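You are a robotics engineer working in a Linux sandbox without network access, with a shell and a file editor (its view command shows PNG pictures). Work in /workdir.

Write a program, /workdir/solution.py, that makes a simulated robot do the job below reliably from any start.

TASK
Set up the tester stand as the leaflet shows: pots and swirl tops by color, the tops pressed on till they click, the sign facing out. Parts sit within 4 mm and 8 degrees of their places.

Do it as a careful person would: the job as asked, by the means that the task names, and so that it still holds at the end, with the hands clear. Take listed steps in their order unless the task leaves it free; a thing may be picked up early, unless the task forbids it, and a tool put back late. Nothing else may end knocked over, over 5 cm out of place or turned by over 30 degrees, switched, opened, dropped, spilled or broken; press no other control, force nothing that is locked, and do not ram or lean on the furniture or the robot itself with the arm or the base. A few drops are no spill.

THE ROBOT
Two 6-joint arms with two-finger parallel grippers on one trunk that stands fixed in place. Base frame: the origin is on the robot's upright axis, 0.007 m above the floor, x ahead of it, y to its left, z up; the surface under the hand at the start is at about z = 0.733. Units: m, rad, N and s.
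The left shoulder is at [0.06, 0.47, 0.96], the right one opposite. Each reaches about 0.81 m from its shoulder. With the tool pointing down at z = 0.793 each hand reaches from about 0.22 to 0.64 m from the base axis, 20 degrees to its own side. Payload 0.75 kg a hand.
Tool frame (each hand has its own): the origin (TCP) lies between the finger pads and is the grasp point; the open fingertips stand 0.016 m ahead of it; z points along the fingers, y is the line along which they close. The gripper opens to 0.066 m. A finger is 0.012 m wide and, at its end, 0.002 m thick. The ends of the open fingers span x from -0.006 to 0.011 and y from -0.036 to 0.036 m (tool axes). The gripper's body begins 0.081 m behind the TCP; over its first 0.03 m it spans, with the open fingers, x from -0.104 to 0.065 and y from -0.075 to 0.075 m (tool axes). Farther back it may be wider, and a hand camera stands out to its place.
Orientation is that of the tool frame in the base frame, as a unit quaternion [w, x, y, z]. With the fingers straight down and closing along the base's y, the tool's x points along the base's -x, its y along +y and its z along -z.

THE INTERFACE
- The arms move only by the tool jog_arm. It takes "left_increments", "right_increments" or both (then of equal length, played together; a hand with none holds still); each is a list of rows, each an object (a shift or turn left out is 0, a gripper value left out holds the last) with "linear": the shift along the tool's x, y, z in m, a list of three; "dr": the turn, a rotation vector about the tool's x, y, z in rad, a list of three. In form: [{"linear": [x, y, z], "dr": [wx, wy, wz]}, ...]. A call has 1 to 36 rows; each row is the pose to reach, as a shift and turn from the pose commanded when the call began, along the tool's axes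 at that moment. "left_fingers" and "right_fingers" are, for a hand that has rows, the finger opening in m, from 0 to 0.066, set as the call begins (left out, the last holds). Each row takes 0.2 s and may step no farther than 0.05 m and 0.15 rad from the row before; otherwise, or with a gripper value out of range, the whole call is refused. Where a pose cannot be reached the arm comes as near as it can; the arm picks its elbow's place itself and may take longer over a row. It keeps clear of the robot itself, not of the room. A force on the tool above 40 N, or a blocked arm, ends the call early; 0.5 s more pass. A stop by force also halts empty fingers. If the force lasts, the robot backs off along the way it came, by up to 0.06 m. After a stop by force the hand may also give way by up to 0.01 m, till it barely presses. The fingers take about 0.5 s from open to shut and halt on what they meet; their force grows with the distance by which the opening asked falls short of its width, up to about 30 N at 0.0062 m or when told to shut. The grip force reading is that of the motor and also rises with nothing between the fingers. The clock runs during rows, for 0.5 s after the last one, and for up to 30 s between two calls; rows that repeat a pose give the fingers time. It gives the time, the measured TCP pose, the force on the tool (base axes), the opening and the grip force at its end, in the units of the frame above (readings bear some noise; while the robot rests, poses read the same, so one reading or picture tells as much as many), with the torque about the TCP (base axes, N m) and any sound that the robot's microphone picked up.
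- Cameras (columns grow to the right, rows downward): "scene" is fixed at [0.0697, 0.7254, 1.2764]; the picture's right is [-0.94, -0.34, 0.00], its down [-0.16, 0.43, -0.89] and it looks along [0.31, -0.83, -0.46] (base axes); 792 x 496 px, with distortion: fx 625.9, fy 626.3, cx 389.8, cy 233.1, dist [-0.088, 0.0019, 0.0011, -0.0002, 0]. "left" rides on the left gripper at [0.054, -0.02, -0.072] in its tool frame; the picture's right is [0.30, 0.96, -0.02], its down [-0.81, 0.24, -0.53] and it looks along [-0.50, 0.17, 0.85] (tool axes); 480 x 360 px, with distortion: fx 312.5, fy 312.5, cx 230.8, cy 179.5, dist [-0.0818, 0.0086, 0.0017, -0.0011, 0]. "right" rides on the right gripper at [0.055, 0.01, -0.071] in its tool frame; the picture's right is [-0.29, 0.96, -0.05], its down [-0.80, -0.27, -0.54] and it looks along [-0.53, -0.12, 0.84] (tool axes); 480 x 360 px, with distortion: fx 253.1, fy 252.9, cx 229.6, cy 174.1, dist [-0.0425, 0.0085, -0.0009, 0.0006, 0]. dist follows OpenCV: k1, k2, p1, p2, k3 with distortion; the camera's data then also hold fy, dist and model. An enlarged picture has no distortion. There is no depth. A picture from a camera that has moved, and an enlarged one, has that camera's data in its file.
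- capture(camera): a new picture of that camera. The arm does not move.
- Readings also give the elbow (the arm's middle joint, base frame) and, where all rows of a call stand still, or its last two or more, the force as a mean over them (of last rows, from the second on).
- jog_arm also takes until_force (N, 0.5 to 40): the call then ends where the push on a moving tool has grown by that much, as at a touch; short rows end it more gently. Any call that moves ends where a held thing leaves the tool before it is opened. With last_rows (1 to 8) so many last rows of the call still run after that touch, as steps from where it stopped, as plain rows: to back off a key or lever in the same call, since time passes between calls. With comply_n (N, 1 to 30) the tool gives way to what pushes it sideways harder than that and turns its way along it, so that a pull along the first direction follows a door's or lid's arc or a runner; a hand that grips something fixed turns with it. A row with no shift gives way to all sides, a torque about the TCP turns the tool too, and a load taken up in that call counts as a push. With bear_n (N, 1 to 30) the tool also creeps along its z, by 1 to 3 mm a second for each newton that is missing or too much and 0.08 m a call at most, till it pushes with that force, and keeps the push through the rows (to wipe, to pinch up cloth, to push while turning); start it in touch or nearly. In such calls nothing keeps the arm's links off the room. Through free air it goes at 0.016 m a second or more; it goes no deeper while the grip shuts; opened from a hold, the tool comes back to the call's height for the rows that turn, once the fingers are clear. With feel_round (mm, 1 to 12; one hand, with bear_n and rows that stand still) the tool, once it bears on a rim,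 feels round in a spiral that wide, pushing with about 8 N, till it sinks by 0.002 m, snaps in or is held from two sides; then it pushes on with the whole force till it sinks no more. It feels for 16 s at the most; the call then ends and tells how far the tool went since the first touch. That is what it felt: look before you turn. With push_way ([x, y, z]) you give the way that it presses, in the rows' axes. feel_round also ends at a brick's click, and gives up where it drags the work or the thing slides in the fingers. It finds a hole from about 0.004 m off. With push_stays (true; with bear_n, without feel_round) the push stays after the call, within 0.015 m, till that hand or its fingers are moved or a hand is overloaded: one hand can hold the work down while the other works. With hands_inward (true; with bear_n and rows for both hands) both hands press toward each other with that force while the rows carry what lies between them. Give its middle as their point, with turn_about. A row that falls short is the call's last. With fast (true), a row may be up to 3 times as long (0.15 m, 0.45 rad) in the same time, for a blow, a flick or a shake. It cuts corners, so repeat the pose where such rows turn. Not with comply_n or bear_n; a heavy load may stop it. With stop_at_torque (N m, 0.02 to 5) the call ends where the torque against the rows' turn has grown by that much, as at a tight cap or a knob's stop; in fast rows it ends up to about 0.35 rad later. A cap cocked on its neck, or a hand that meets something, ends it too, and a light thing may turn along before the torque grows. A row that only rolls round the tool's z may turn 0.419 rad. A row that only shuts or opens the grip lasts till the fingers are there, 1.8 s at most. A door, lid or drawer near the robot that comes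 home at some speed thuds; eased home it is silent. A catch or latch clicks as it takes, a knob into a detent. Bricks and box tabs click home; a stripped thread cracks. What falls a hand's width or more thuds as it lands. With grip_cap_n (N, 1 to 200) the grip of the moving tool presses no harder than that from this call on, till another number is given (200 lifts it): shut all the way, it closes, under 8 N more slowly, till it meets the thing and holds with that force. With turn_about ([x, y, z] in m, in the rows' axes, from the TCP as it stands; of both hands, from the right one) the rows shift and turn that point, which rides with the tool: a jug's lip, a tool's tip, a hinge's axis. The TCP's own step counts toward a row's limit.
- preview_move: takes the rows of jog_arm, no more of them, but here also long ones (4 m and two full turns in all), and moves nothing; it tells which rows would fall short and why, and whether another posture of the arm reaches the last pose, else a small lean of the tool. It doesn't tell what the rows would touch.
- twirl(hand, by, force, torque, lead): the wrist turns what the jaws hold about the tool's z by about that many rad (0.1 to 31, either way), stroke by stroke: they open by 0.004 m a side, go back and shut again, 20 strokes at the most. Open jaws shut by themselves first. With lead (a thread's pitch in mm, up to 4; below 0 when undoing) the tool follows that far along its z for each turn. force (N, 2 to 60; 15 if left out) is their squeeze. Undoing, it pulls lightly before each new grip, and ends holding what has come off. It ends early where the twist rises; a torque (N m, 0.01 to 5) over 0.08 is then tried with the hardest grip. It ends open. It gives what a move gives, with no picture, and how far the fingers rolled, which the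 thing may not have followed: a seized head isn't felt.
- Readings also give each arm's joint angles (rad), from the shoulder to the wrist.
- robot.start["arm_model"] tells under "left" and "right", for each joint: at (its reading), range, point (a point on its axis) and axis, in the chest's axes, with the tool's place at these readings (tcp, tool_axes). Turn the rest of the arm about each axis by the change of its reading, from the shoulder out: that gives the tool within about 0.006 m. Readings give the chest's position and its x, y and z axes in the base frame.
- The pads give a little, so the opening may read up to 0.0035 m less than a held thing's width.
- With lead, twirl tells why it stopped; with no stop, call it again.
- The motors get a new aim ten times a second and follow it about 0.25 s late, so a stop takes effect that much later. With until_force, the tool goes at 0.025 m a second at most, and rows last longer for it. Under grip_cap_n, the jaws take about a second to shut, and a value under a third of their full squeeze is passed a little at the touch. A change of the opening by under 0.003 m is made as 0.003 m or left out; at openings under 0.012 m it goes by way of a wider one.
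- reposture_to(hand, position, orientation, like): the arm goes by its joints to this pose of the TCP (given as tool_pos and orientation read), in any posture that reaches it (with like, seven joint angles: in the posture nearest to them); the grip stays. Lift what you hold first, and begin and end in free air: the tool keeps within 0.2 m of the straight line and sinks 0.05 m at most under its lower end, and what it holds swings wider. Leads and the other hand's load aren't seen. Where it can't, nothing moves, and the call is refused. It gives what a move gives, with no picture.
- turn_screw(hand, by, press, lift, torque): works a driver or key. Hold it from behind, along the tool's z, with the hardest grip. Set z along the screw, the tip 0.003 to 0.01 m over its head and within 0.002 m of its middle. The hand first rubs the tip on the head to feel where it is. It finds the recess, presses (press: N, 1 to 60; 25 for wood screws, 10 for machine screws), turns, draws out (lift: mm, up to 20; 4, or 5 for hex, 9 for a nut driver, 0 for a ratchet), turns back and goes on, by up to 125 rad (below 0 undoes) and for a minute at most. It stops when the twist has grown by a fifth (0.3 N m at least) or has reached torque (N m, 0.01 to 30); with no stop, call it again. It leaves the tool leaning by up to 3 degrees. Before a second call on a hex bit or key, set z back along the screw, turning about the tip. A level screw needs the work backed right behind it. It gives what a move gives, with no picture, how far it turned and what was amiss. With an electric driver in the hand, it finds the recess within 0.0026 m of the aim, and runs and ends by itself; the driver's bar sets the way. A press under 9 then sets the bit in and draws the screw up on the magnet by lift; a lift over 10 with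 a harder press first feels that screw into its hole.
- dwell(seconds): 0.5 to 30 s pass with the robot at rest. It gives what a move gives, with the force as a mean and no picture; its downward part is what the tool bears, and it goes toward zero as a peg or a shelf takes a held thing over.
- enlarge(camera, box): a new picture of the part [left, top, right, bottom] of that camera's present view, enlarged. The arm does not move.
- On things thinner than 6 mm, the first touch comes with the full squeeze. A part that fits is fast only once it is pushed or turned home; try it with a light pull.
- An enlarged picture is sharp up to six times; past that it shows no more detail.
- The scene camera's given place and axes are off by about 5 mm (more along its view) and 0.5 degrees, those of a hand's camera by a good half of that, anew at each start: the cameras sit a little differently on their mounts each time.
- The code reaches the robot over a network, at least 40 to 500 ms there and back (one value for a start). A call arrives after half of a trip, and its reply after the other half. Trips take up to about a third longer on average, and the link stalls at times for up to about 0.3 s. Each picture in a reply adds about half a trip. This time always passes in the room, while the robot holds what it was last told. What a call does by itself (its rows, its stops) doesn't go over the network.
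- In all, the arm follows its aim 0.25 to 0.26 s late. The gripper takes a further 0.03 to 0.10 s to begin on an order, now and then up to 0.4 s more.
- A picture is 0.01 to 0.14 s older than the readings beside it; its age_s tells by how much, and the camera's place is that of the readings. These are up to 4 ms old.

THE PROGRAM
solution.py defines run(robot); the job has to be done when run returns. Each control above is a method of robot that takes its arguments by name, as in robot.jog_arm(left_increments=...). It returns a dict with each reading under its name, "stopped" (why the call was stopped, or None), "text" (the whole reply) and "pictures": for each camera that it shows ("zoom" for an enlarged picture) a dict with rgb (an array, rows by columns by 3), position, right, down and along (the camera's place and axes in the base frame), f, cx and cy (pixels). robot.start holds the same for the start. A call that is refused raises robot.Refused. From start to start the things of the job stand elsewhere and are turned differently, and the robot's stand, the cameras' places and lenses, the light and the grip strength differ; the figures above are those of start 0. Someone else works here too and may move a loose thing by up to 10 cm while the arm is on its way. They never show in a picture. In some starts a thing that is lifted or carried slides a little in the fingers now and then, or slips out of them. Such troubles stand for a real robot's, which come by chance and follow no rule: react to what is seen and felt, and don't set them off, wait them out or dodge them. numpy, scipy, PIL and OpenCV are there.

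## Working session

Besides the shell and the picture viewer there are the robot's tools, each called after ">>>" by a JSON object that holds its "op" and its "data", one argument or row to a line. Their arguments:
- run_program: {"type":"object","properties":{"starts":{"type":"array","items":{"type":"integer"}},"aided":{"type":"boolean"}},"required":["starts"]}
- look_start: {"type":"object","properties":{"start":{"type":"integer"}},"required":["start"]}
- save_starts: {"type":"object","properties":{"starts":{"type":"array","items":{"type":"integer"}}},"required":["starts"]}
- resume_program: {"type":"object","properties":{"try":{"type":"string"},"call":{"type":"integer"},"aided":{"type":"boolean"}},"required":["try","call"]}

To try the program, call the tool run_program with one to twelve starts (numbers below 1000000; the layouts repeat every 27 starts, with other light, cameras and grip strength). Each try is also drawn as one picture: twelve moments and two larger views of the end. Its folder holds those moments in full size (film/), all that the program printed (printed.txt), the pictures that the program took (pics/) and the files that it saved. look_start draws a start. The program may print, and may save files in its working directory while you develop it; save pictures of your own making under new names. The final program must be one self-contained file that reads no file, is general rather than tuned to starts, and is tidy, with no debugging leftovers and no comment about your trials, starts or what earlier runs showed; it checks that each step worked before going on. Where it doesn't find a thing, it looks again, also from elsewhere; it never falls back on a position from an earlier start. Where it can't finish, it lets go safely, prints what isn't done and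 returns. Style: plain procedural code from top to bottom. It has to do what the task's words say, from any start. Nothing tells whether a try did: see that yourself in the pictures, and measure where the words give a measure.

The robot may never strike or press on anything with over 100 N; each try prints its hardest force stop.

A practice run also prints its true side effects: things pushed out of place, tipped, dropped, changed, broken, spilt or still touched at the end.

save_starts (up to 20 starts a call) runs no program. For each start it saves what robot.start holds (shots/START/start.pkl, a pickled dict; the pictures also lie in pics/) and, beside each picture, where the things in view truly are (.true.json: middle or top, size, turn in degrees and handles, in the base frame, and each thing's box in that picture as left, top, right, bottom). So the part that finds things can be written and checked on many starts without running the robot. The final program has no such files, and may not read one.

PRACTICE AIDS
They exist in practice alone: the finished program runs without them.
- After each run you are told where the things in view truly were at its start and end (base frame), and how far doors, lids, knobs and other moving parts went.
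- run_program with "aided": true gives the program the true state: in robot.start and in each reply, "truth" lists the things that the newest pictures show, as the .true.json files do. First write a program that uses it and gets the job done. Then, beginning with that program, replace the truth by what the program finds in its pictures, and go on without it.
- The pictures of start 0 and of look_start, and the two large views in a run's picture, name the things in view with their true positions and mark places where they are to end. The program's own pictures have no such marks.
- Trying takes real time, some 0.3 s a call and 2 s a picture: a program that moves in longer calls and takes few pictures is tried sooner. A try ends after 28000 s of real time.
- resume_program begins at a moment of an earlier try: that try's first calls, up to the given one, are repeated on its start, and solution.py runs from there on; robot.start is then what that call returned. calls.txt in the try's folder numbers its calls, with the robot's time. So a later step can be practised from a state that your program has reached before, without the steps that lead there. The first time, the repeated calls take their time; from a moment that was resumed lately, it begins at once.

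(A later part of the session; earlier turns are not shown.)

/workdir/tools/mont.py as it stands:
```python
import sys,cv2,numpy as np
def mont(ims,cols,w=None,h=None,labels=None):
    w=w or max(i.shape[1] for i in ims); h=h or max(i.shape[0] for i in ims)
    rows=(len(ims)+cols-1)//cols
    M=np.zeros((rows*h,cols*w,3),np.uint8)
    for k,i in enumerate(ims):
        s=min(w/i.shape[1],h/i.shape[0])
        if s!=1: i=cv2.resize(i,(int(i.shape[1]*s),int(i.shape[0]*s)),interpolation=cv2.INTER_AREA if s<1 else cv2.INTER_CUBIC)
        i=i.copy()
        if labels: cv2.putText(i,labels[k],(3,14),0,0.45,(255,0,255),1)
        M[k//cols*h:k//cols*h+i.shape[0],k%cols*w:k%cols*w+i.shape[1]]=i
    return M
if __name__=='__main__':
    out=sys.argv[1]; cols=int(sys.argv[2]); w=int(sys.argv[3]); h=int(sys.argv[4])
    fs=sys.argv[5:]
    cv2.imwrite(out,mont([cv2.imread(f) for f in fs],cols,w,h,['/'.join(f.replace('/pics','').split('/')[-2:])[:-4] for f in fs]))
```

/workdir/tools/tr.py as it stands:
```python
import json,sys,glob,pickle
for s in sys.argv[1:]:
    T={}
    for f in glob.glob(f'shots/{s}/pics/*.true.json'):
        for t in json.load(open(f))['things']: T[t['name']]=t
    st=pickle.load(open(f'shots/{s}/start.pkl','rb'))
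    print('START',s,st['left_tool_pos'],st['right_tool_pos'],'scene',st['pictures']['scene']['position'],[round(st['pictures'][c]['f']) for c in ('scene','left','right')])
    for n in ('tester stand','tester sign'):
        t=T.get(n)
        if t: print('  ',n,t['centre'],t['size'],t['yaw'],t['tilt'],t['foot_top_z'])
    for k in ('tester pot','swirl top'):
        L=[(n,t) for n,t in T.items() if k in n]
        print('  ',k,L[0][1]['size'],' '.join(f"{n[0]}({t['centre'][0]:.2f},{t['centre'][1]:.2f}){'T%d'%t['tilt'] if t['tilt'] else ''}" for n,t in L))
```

```bash
cd /workdir && ls runs/008_start0 runs/008_start0/pics && sed -n '/DEBUG-END/,$p' solution.py | head -120; python3 tools/tr.py 0 1 2 3 4 5 6 7 8 9 10 11 12 13
```

```text
runs/008_start0:
calls.txt
film
film.png
moves.txt
out.txt
pics
printed.txt
solution.py

runs/008_start0/pics:
000_left.json
000_left.png
000_right.json
000_right.png
000_scene.json
000_scene.png
019_left.json
019_left.png
020_zoom.json
020_zoom.png
031_left.json
031_left.png
047_left.json
047_left.png
048_zoom.json
048_zoom.png
058_left.json
058_left.png
074_right.json
074_right.png
075_zoom.json
075_zoom.png
088_right.json
088_right.png
089_zoom.json
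089_zoom.png
094_right.json
094_right.png
110_right.json
110_right.png
111_zoom.json
111_zoom.png
128_right.json
128_right.png
129_zoom.json
129_zoom.png
134_right.json
134_right.png
151_left.json
151_left.png
152_zoom.json
152_zoom.png
174_right.json
174_right.png
175_zoom.json
175_zoom.png
187_right.json
187_right.png
188_zoom.json
188_zoom.png
199_right.json
199_right.png
200_zoom.json
200_zoom.png
202_right.json
202_right.png
203_zoom.json
203_zoom.png
# DEBUG-END
OFF={'left joints':np.radians([-0.43,0.36,-0.46,1.25,0.27,-0.77]),'right joints':np.radians([-0.25,-0.01,0.02,0.02,0.94,3.21])}
def value(k): return OFF[k]
def run(robot):
    s=robot.start; world['robot']=robot
    for h in HANDS: set_up_arm(s,h); log(arms[h]['signs'],arms[h]['zero'].round(4),arms[h]['lengths'])
    def cap(h,p=None):
        r=robot.capture(camera=h)
        if p is not None:
            pic=s['pictures']['scene']; d=p-pic['position']; z=d@pic['along']; u=d@pic['right']/z*pic['f']+pic['cx']; v=d@pic['down']/z*pic['f']+pic['cy']
            robot.enlarge(camera='scene',box=[int(u-80),int(v-55),int(u+80),int(v+55)])
        log('   ',[(t['centre'],t['tilt']) for t in r['truth'] if t['name'] in(name,'tester stand')])
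    def say(h,tag): log(tag,np.round(tool(h)[0]*1000,1),arms[h]['force'],arms[h]['opening'])
    T={t['name']:t for t in s['truth']}; sc=.95; z0=.733; Z=UP; Rs=about(2,np.radians(-95.8)); D=np.diag([-1,1,-1.])
    def O(h,p,t): sh=arms[h]['shoulder']; return about(2,np.arctan2(p[1]-sh[1],p[0]-sh[0]))@about(1,np.pi-np.radians(t))
    for h,name,k,t in(('left','blue tester pot',2,28),('left','orange tester pot',-1,20),('right','orange swirl top',-1,42),('right','blue swirl top',2,15)):
        o=OTHER[h]; move(o,[(np.array([.33,.42*SIDE[o],.98]),D)])
        pot='pot' in name; gh=.015 if pot else .0075; log(name)
        p=np.r_[T[name]['centre'][:2],z0+gh*sc]; R=O(h,p,t); p0=p
        move(h,[(p+Z*.1,R),(p+Z*.04,R)],fingers=.05); servo(h,p+Z*.02,R,.002,.004); servo(h,p,R)
        grip(h,0); off=tool(h)[0]-p; off-=R[:,1]*(off@R[:,1]); off=R.T@off; say(h,'shut'); R0=R
        p=np.array([.409,.028,z0])+Rs@np.array([.058*k,-.008,.026+gh+(0 if pot else .02)])*sc; R=O(h,p,t); p=p+R@off; log('seat',p*1000)
        move(h,[(p0+Z*.12,R0),(p+Z*.08,R),(p+Z*.03,R)]); servo(h,p+Z*.011,R); cap(h,p)
        servo(h,p,R,.002,.001,6,.006); say(h,'in')
        if not pot:
            q=joints(h); expect_lag(h)
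            for F in(4,8,12,16,20,24,28,32):
                bear(h,q,-Z*F); say(h,'F%d'%F)
                if arms[h]['click']: break
            cap(h,p); bear(h,joints(h),0*Z); say(h,'relax')
        grip(h,.044); move(h,[(p+Z*.08,R)],.015); cap(h)
    name='tester sign'; h='left'; p=np.array([.409,.028,z0])+Rs@np.array([-.02,.043,.036])*sc; R=Rs@about(1,np.pi-.3)
    move('right',[(np.array([.33,-.42,.98]),D)])
    move(h,[(p+Z*.1,R),(p+Z*.04,R)],fingers=.028); servo(h,p+Z*.015,R); servo(h,p,R); grip(h,0); say(h,'slot')
    servo(h,p+np.array([-.01,.01,0]),R,.002,.002,4); say(h,'drag'); cap(h,p); bear(h,joints(h),0*Z); grip(h,.028); move(h,[(p+Z*.1,R),(np.array([.33,.42,.98]),D)])
    h='right'; Rs=about(2,np.radians(-80))
    p=np.array([.685,-.217,.838-.009]); R=Rs@about(0,np.radians(19))@np.diag([1,-1,-1.]); log(inverse(h,p,R))
    move(h,[(np.array([.6,-.22,.9]),R),(p+Z*.035,R)],fingers=.025); servo(h,p+Z*.02,R); cap(h,p)
    servo(h,p,R); grip(h,0); say(h,'shut'); cap(h,p)
    for d in(.01,.02,.03,.04): servo(h,p+Z*d,R,.003,.003,4); say(h,'up')
    cap(h,p); move(h,[(p+Z*.06-np.array([.1,0,0]),Rs@np.diag([1,-1,-1.]))]); cap(h,p-np.array([.1,0,0]))
START 0 [0.3433, 0.0839, 1.0151] [0.3474, -0.2321, 1.0284] scene [0.0697 0.7254 1.2764] [626, 312, 253]
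   tester stand [0.409, 0.028, 0.754] [0.285, 0.104, 0.042] -96.0 0 [0.733, 0.775]
   tester sign [0.685, -0.217, 0.788] [0.114, 0.003, 0.1] -80.0 0 [0.739, 0.838]
   tester pot [0.032, 0.032, 0.024] r(0.62,0.27) o(0.50,0.28) y(0.24,0.12) g(0.45,0.25) b(0.54,0.20)
   swirl top [0.032, 0.032, 0.034] r(0.52,-0.12) o(0.60,-0.09) y(0.56,-0.25) g(0.55,-0.32) b(0.45,-0.15)
START 1 [0.2766, 0.0857, 1.0518] [0.3481, -0.2326, 1.0813] scene [0.2831 0.9196 1.0615] [644, 290, 299]
   tester stand [0.489, 0.054, 0.763] [0.296, 0.109, 0.043] -111.0 0 [0.741, 0.785]
   tester sign [0.673, -0.24, 0.799] [0.118, 0.003, 0.104] -92.0 0 [0.747, 0.851]
   tester pot [0.034, 0.034, 0.025] r(0.68,-0.15) o(0.40,-0.27) y(0.32,0.14) g(0.55,0.29) b(0.43,-0.14)
   swirl top [0.034, 0.034, 0.036] r(0.48,0.31) o(0.62,0.23) y(0.52,-0.23) g(0.45,0.35) b(0.62,-0.10)
START 2 [0.302, 0.1851, 1.0945] [0.3314, -0.1197, 1.0055] scene [-0.2601  0.4155  1.2732] [609, 282, 268]
   tester stand [0.486, 0.054, 0.77] [0.305, 0.112, 0.045] -161.0 0 [0.748, 0.793]
   tester sign [0.69, -0.189, 0.807] [0.122, 0.003, 0.107] -80.0 0 [0.754, 0.861]
   tester pot [0.035, 0.035, 0.025] r(0.56,0.22) o(0.64,-0.11) y(0.45,0.17) g(0.57,-0.21) b(0.35,-0.13)
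   swirl top [0.035, 0.035, 0.037] r(0.31,0.26) o(0.41,-0.27) y(0.34,0.18) g(0.47,-0.08) b(0.38,0.28)
START 3 [0.3498, 0.0438, 1.0068] [0.3689, -0.2593, 1.0569] scene [ 0.2129 -0.8847  1.0517] [575, 300, 263]
   tester stand [0.491, -0.059, 0.758] [0.319, 0.117, 0.047] 17.0 0 [0.734, 0.781]
   tester sign [0.706, -0.296, 0.797] [0.128, 0.003, 0.112] -92.0 1 [0.741, 0.852]
   tester pot [0.036, 0.036, 0.027] r(0.39,-0.33) o(0.50,0.10) y(0.36,-0.22) g(0.58,-0.30) b(0.56,0.27)
   swirl top [0.036, 0.036, 0.038] r(0.59,0.16) o(0.55,-0.20) y(0.34,0.13) g(0.42,0.21) b(0.65,-0.24)
START 4 [0.3395, 0.0986, 1.0418] [0.3646, -0.203, 0.9933] scene [-0.0726  0.9698  1.3758] [614, 262, 304]
   tester stand [0.533, -0.005, 0.77] [0.29, 0.106, 0.043] -84.0 0 [0.749, 0.791]
   tester sign [0.681, -0.236, 0.805] [0.116, 0.003, 0.102] -72.0 0 [0.754, 0.856]
   tester pot [0.033, 0.033, 0.024] r(0.38,-0.28) o(0.49,0.23) y(0.37,-0.17) g(0.42,0.11) b(0.52,-0.29)
   swirl top [0.033, 0.033, 0.035] r(0.50,-0.21) o(0.63,0.17) y(0.62,0.27) g(0.56,-0.35) b(0.41,0.18)
START 5 [0.3485, 0.0559, 1.0121] [0.3293, -0.2579, 1.0403] scene [0.2749 0.7969 1.1131] [630, 284, 273]
   tester stand [0.425, -0.028, 0.752] [0.287, 0.105, 0.042] 5.0 0 [0.731, 0.773]
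   tester sign [0.685, -0.34, 0.787] [0.115, 0.003, 0.101] -90.0 1 [0.737, 0.837]
   tester pot [0.033, 0.033, 0.024] r(0.50,-0.23) o(0.42,0.13) y(0.48,0.16) g(0.60,0.11) b(0.33,0.16)
   swirl top [0.033, 0.033, 0.034] r(0.65,-0.23) o(0.41,-0.15) y(0.43,-0.34) g(0.48,-0.34) b(0.45,0.27)
START 6 [0.3204, 0.1498, 1.0085] [0.3313, -0.1191, 1.012] scene [0.2994 0.8668 1.0825] [621, 294, 274]
   tester stand [0.429, -0.045, 0.768] [0.324, 0.119, 0.048] 156.0 0 [0.744, 0.791]
   tester sign [0.685, -0.317, 0.807] [0.13, 0.003, 0.114] -86.0 1 [0.75, 0.864]
   tester pot [0.037, 0.037, 0.027] r(0.43,-0.28) o(0.38,-0.35) y(0.37,0.17) g(0.28,0.16) b(0.34,-0.26)
   swirl top [0.037, 0.037, 0.039] r(0.40,0.27) o(0.62,-0.27) y(0.48,0.33) g(0.49,-0.23) b(0.53,0.18)
START 7 [0.3299, 0.128, 1.0143] [0.3608, -0.21, 0.9951] scene [-0.2341  0.3739  1.2535] [614, 274, 271]
   tester stand [0.507, -0.071, 0.769] [0.297, 0.109, 0.044] 7.0 0 [0.747, 0.79]
   tester sign [0.739, -0.336, 0.805] [0.119, 0.003, 0.104] -82.0 0 [0.753, 0.857]
   tester pot [0.034, 0.034, 0.025] r(0.57,0.08) o(0.35,0.17) y(0.64,0.33) g(0.45,-0.29) b(0.49,-0.41)
   swirl top [0.034, 0.034, 0.036] r(0.35,0.06) o(0.66,-0.24) y(0.56,-0.21) g(0.50,-0.28) b(0.44,0.02)
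START 8 [0.3359, 0.1086, 1.0097] [0.3176, -0.1539, 1.0264] scene [ 0.1652 -0.7032  1.2029] [621, 318, 282]
   tester stand [0.542, 0.015, 0.766] [0.299, 0.11, 0.044] -2.0 0 [0.744, 0.788]
   tester sign [0.665, -0.245, 0.803] [0.119, 0.003, 0.105] -97.0 0 [0.75, 0.855]
   tester pot [0.034, 0.034, 0.025] r(0.33,0.35) o(0.50,0.33) y(0.61,0.33) g(0.34,-0.07) b(0.48,-0.23)
   swirl top [0.034, 0.034, 0.036] r(0.59,-0.19) o(0.52,0.17) y(0.42,-0.12) g(0.42,-0.18) b(0.59,0.11)
START 9 [0.3938, 0.1365, 0.9664] [0.3325, -0.1181, 0.9974] scene [-0.0361  1.2043  1.239 ] [614, 303, 281]
   tester stand [0.461, 0.071, 0.771] [0.31, 0.114, 0.045] 33.0 0 [0.748, 0.794]
   tester sign [0.641, -0.265, 0.809] [0.124, 0.003, 0.108] -90.0 0 [0.755, 0.863]
   tester pot [0.035, 0.035, 0.026] r(0.53,-0.28) o(0.51,-0.21) y(0.34,-0.16) g(0.34,0.30) b(0.57,0.29)
   swirl top [0.035, 0.035, 0.037] r(0.57,0.43) o(0.41,0.37) y(0.41,0.26) g(0.70,-0.11) b(0.41,-0.20)
START 10 [0.3371, 0.1071, 1.0401] [0.3164, -0.1577, 1.0326] scene [0.4987 1.5153 1.4289] [621, 292, 260]
   tester stand [0.423, -0.075, 0.764] [0.297, 0.109, 0.044] -16.0 0 [0.742, 0.786]
   tester sign [0.597, -0.451, 0.8] [0.119, 0.003, 0.104] -102.0 0 [0.748, 0.852]
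   tester pot [0.034, 0.034, 0.025] r(0.36,-0.38) o(0.49,-0.36) y(0.44,0.22) g(0.55,0.07) b(0.56,0.14)
   swirl top [0.034, 0.034, 0.036] r(0.47,-0.42) o(0.39,-0.27) y(0.53,0.24) g(0.61,0.20) b(0.57,-0.35)
START 11 [0.3615, 0.211, 1.0298] [0.3386, -0.0966, 1.0246] scene [0.1902 0.8982 1.136 ] [639, 288, 270]
   tester stand [0.465, 0.084, 0.758] [0.322, 0.118, 0.047] 136.0 0 [0.734, 0.782]
   tester sign [0.671, -0.273, 0.797] [0.129, 0.003, 0.113] -97.0 0 [0.741, 0.854]
   tester pot [0.037, 0.037, 0.027] r(0.55,-0.31) o(0.45,-0.14) y(0.63,0.34) g(0.54,0.23) b(0.52,0.35)
   swirl top [0.037, 0.037, 0.039] r(0.54,-0.19) o(0.30,-0.16) y(0.56,0.30) g(0.60,-0.23) b(0.71,0.41)
START 12 [0.3386, 0.0998, 1.0077] [0.4499, -0.2869, 0.9959] scene [ 0.3082 -0.958   1.2352] [621, 264, 288]
   tester stand [0.447, 0.029, 0.754] [0.3, 0.11, 0.044] 35.0 0 [0.732, 0.776]
   tester sign [0.73, -0.256, 0.79] [0.12, 0.003, 0.105] -75.0 1 [0.738, 0.843]
   tester pot [0.034, 0.034, 0.025] r(0.57,-0.29) o(0.40,0.20) y(0.50,-0.38) g(0.65,0.11) b(0.29,-0.20)
   swirl top [0.034, 0.034, 0.036] r(0.50,0.22) o(0.46,-0.33) y(0.24,0.17) g(0.31,0.15) b(0.50,-0.23)
START 13 [0.3406, 0.0919, 0.9956] [0.3033, -0.1819, 1.0942] scene [0.2563 0.7883 1.0979] [646, 261, 274]
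   tester stand [0.458, -0.106, 0.771] [0.308, 0.113, 0.045] 174.0 0 [0.749, 0.794]
   tester sign [0.627, -0.368, 0.809] [0.123, 0.003, 0.108] -95.0 0 [0.755, 0.863]
   tester pot [0.035, 0.035, 0.026] r(0.57,-0.26) o(0.64,0.12) y(0.55,0.29) g(0.47,0.28) b(0.31,0.07)
   swirl top [0.035, 0.035, 0.037] r(0.47,-0.23) o(0.30,-0.29) y(0.53,-0.30) g(0.52,0.07) b(0.43,-0.37)
```

View /workdir/tmp/m.png

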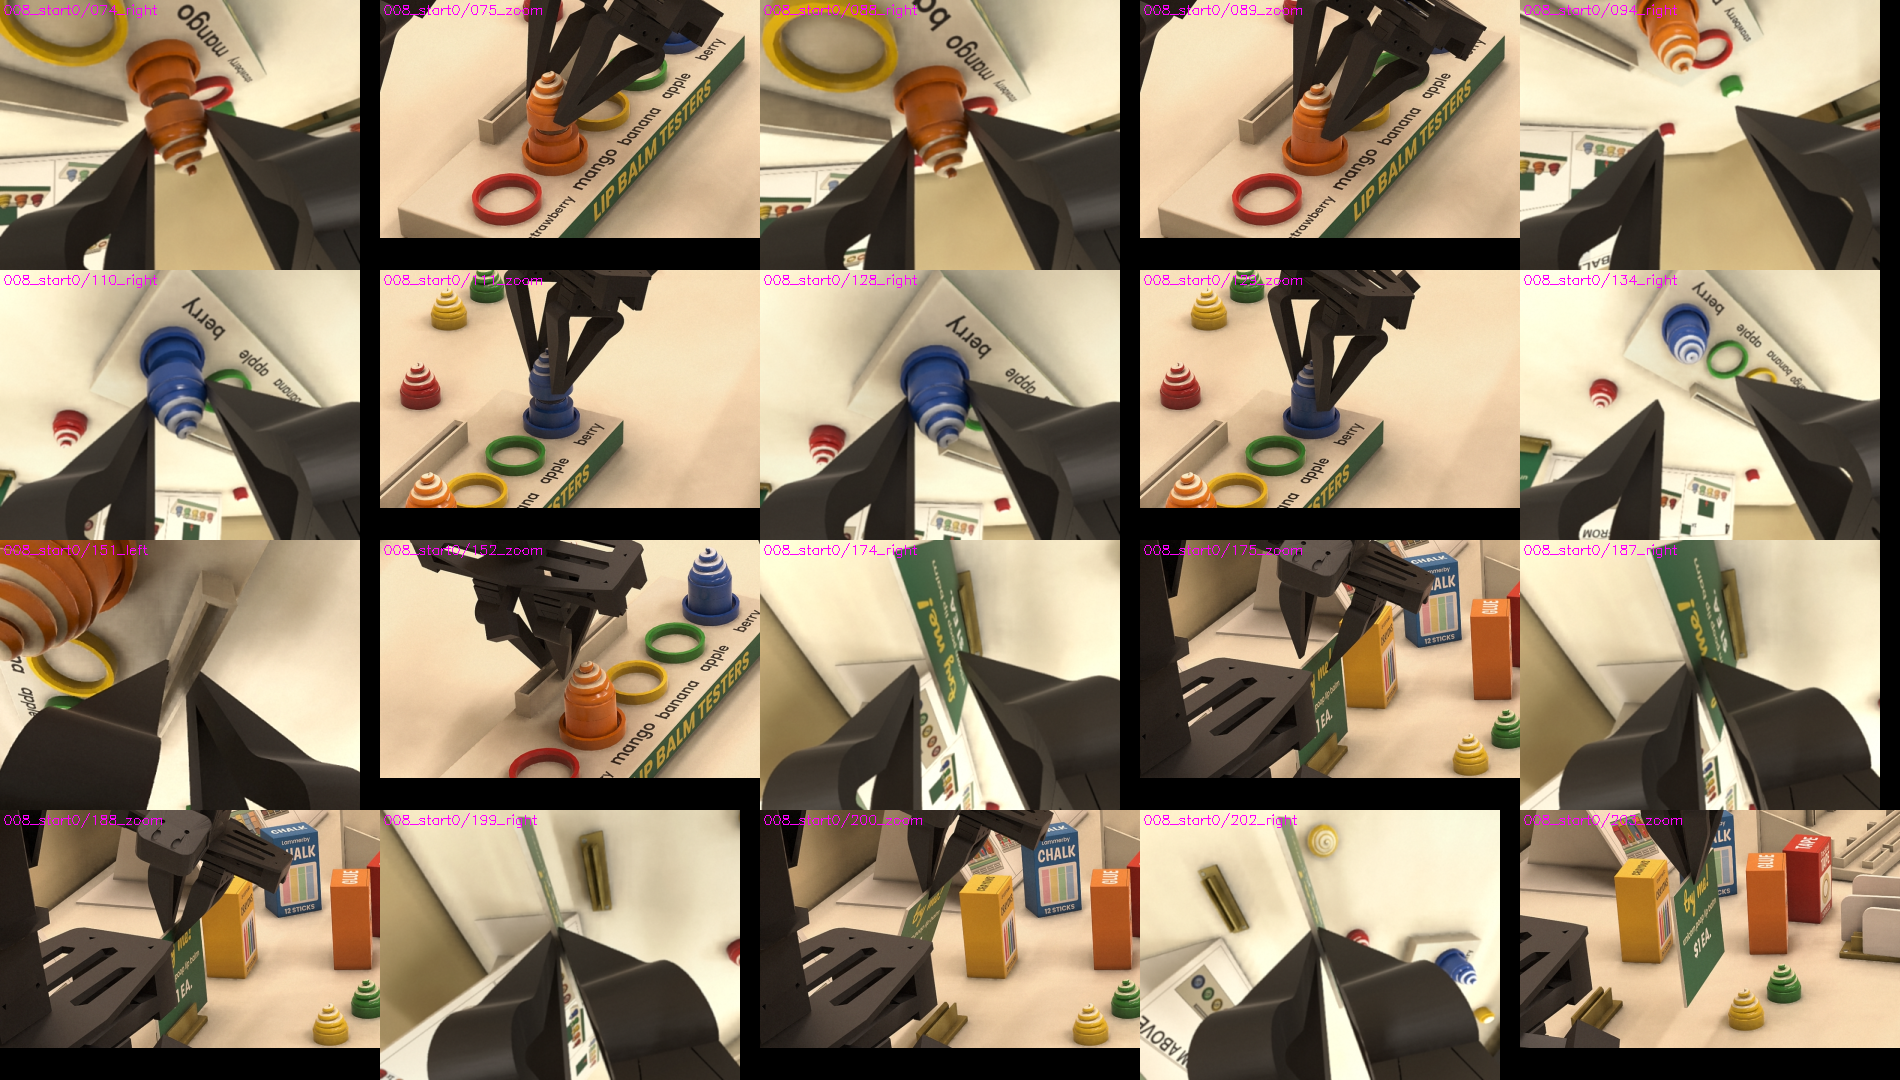

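View /workdir/start0/pics/000_scene.png

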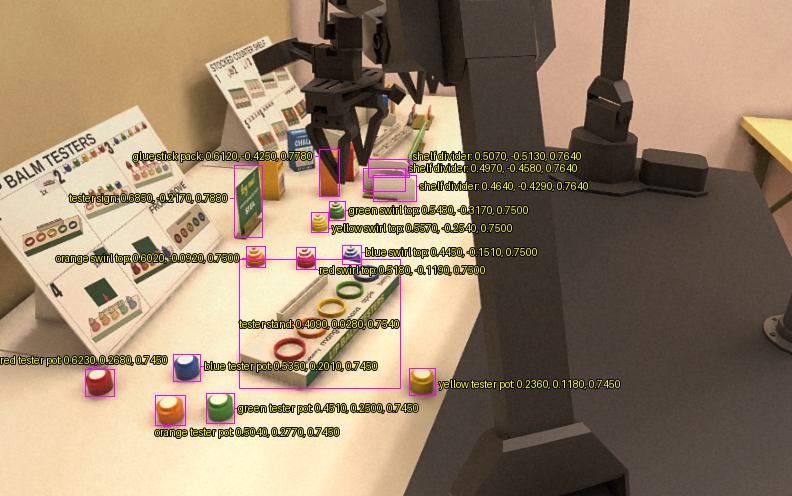

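```bash
cd /workdir && python3 tools/mont.py tmp/m.png 4 480 360 runs/008_start0/pics/0{19,31,47,58}_left.png shots/{0,1,5,7,10,11}/pics/000_{left,right}.png; cat runs/008_start0/out.txt | head -90; cat shots/0/pics/000_left.json
```

```text
[0] [-1.  1.  1. -1.  1. -1.] [-0.0002  0.1962 -0.1964  0.0006 -0.0002 -0.001 ] [0.30587855 0.29993378 0.1997572 ]
[0] [1. 1. 1. 1. 1. 1.] [ 0.0003  0.1956 -0.1955 -0.0004 -0.0007  0.0012] [0.30581821 0.30005103 0.19974551]
[2] blue tester pot
[8] servo 3 [ 1.1  1.4 -1.5] turn [-0.1 -0.9  0.6]
[9] servo 2 [-0.2  0.9 -1.5] turn [ 0.4 -0.9  0.1]
[11] shut [535.4 200.1 748.4] [-3.3  1.4  1.1] 0.0307
[11] seat [390.70088595 -81.532237   773.11350873]
[20] servo 6 [ 0.8 -0.1 -0.9] turn [-0.5 -0.4 -0.1]
[20]     [([0.409, 0.028, 0.754], 0), ([0.389, -0.082, 0.781], 1)]
[25] servo FAILED [-0.5 -0.5 -2.1] F [-9.8 15.9 14.8] lag [[-4.0, -21.0, -6.0, -8.0, -17.0, -1.0], [5.0, 19.0, 14.0, -2.0, -3.0, 5.0]]
[25] in [391.2 -81.1 775.2] [-9.8 15.9 14.8] 0.0304
[30]     [([0.409, 0.028, 0.754], 0), ([0.39, -0.08, 0.769], 0)]
[31] orange tester pot
[37] servo 3 [-0.9  0.6 -3.1] turn [ 0.9 -0.5  0.2]
[39] servo 2 [-0.   0.8 -0.8] turn [ 0.2 -1.   0.6]
[41] shut [504.9 275.5 747.9] [-2.6  2.4  1.5] 0.0307
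[41] seat [407.95231146  82.5334126  772.56387687]
[47] servo 3 [ 0.2  0.1 -0.2] turn [-0.6 -0.3  0.5]
[47]     [([0.409, 0.028, 0.754], 0), ([0.407, 0.082, 0.781], 1)]
[52] servo FAILED [-1.  -0.4 -1.8] F [-7.7 10.4 16.8] lag [[-6.0, -10.0, -7.0, -3.0, -26.0, -6.0], [4.0, 26.0, 8.0, 2.0, -3.0, 3.0]]
[52] in [408.9  82.9 774.4] [-7.7 10.4 16.8] 0.0307
[56]     [([0.409, 0.028, 0.754], 0), ([0.407, 0.083, 0.769], 0)]
[60] orange swirl top
[65] servo 2 [-0.9 -0.6  0.6] turn [-0.  -0.7  0.2]
[68] servo 3 [-0.7  0.3  0.7] turn [ 0.6 -0.7 -0. ]
[69] shut [603.3 -91.3 740.4] [ 1.2 -0.1  0.1] 0.0312
[69] seat [407.78723666  84.83050563 784.08124686]
[75] servo 3 [ 0.  -0.2  0.1] turn [ 0.5 -0.2  0.5]
[75]     [([0.409, 0.028, 0.754], 0), ([0.407, 0.083, 0.806], 0)]
[77] servo 2 [ 0.8 -0.3 -0.7] turn [ 0.7 -0.2  0.1]
[77] in [407.   85.1 784.8] [-2.  -1.9  1.7] 0.0312
[78] F4 [406.9  84.2 784.3] [-0.9 -0.1  6.8] 0.0312
[79] F8 [406.9  84.1 784.1] [0.  3.1 9.9] 0.0312
[80] F12 [406.5  84.1 783.9] [ 4.7  6.9 12.6] 0.0312
[81] F16 [406.4  83.4 783.8] [ 3.7  7.7 14.6] 0.0312
[82] EVENT right {'heard': 'snap'}
[82] F20 [406.3  82.7 782.8] [ 6.2  8.3 19.1] 0.0312
[83] F24 [405.7  82.3 782.5] [ 5.3 10.9 22.8] 0.0312
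[84] F28 [405.4  82.3 782.4] [ 7.6 14.8 23.4] 0.0312
[85] F32 [405.   81.9 782.2] [ 8.4 14.  30.2] 0.0312
[85]     [([0.409, 0.028, 0.754], 0), ([0.404, 0.08, 0.795], 6)]
[87] relax [405.8  82.5 784.4] [-2.2 -3.4  0.9] 0.0312
[91]     [([0.409, 0.028, 0.754], 0), ([0.407, 0.083, 0.794], 0)]
[92] blue swirl top
[97] servo 2 [-0.  -0.1 -1.2] turn [ 0.3 -0.6  0.1]
[100] servo 4 [-0.3 -0.7  0.3] turn [ 0.  -0.4  0.3]
[102] shut [ 445.2 -150.5  739.8] [ 2.1  1.5 -0.6] 0.0309
[102] seat [390.57651087 -80.54501486 783.51664206]
[107] servo 3 [-0.   0.9  0.3] turn [ 0.6 -0.4  0.2]
[107]     [([0.409, 0.028, 0.754], 0), ([0.391, -0.082, 0.804], 3)]
[112] servo FAILED [-1.7 -1.7 -4. ] F [ 1.   0.3 12.6] lag [[-3.0, -12.0, -6.0, -1.0, -2.0, -8.0], [7.0, 20.0, 16.0, 7.0, 3.0, 2.0]]
[112] in [392.3 -78.9 787.5] [ 1.   0.3 12.6] 0.0309
[112] F4 [392.  -79.6 787.8] [-0.1 -0.2  7.2] 0.0309
[113] F8 [391.7 -79.7 787.6] [-0.3  0.6  9.2] 0.0309
[114] F12 [390.9 -79.6 787.4] [ 0.7  0.7 14. ] 0.0309
[115] F16 [391.4 -80.4 787.1] [ 1.2  1.5 15.9] 0.0309
[116] F20 [391.  -80.6 786.8] [ 4.1  3.9 17.1] 0.0309
[116] EVENT right {'heard': 'snap'}
[116] F24 [388.1 -82.7 781. ] [ 5.3  5.2 16.7] 0.0309
[117] F28 [387.9 -82.6 780.9] [ 6.3  8.1 18.3] 0.0309
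[118] F32 [387.  -83.4 778.9] [ 7.7  9.6 22. ] 0.0312
[118]     [([0.409, 0.028, 0.754], 0), ([0.389, -0.082, 0.794], 2)]
[120] relax [387.4 -83.4 779.7] [-1.3 -1.5 -1. ] 0.0309
[124]     [([0.409, 0.028, 0.754], 0), ([0.39, -0.081, 0.794], 0)]
[134] servo 3 [-0.7 -0.  -0. ] turn [-0.6 -0.6 -0.1]
[137] servo 4 [ 0.   0.2 -1.1] turn [-0.4 -0.6 -0.1]
[138] slot [451.6  42.7 768.3] [-1.5  2.  -0.3] 0.0109
[142] servo FAILED [-1.2  0.6 -0.8] F [ 7.4 -7.5 -2.7] lag [[-7.0, -27.0, 3.0, -4.0, -6.0, -4.0], [3.0, 4.0, 24.0, 4.0, 4.0, 6.0]]
[142] drag [442.7  52.2 768. ] [ 7.4 -7.5 -2.7] 0.0109
[142]     [([0.4, 0.037, 0.754], 0), ([0.685, -0.217, 0.788], 0)]
[150] [ 0.41418151  1.45439456  0.         -0.07902472  1.36503544 -1.32756998]
[168] servo FAILED [ 3.4  1.4 15.1] F [ 7.5  3.2 -1.8] lag [[-11.0, -15.0, -31.0, -4.0, -12.0, -15.0], [1.0, 21.0, -3.0, 1.0, -5.0, 1.0]]
[168]     [([0.4, 0.037, 0.754], 0), ([0.685, -0.217, 0.788], 0)]
[177] servo 9 [0.8 0.2 1.2] turn [-1.   2.1 -0.2]
[179] shut [ 684.2 -217.2  827.5] [4.5 2.9 4.1] 0.0057
[179]     [([0.4, 0.037, 0.754], 0), ([0.685, -0.217, 0.788], 0)]
[181] servo 2 [-1.9 -1.3 -1.8] turn [-1.1  2.9 -0.4]
[181] up [ 686.9 -215.7  840.8] [-0.8 -0.1  0.9] 0.0018
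[184] servo 3 [ 0.1  0.2 -1.6] turn [-1.3  3.  -0.3]
[184] up [ 684.9 -217.2  850.6] [-0.3 -0.4 -1.6] 0.0018
[185] servo 1 [0.6 0.6 0.7] turn [-1.4  3.1 -0.2]
[185] up [ 684.4 -217.6  858.3] [ 0.   0.2 -2.7] 0.0018
[188] servo 3 [1.1 1.  1.9] turn [-1.3  3.4 -0.4]
[188] up [ 683.9 -218.   867.1] [-6.4 -3.3 -0.7] 0.0018
[188]     [([0.4, 0.037, 0.754], 0), ([0.702, -0.215, 0.828], 22)]
[190]     [([0.4, 0.037, 0.754], 0), ([0.58, -0.221, 0.837], 3)]
{"position": [0.2899, 0.0624, 1.0872], "right": [-0.2887, 0.9566, 0.0384], "down": [0.8216, 0.2269, 0.5229], "along": [0.4916, 0.1824, -0.8515], "f": 312.5, "cx": 230.8, "cy": 179.5, "fy": 312.5, "dist": [-0.0818, 0.0086, 0.0017, -0.0011, 0], "model": "radial", "age_s": 0.034}
```

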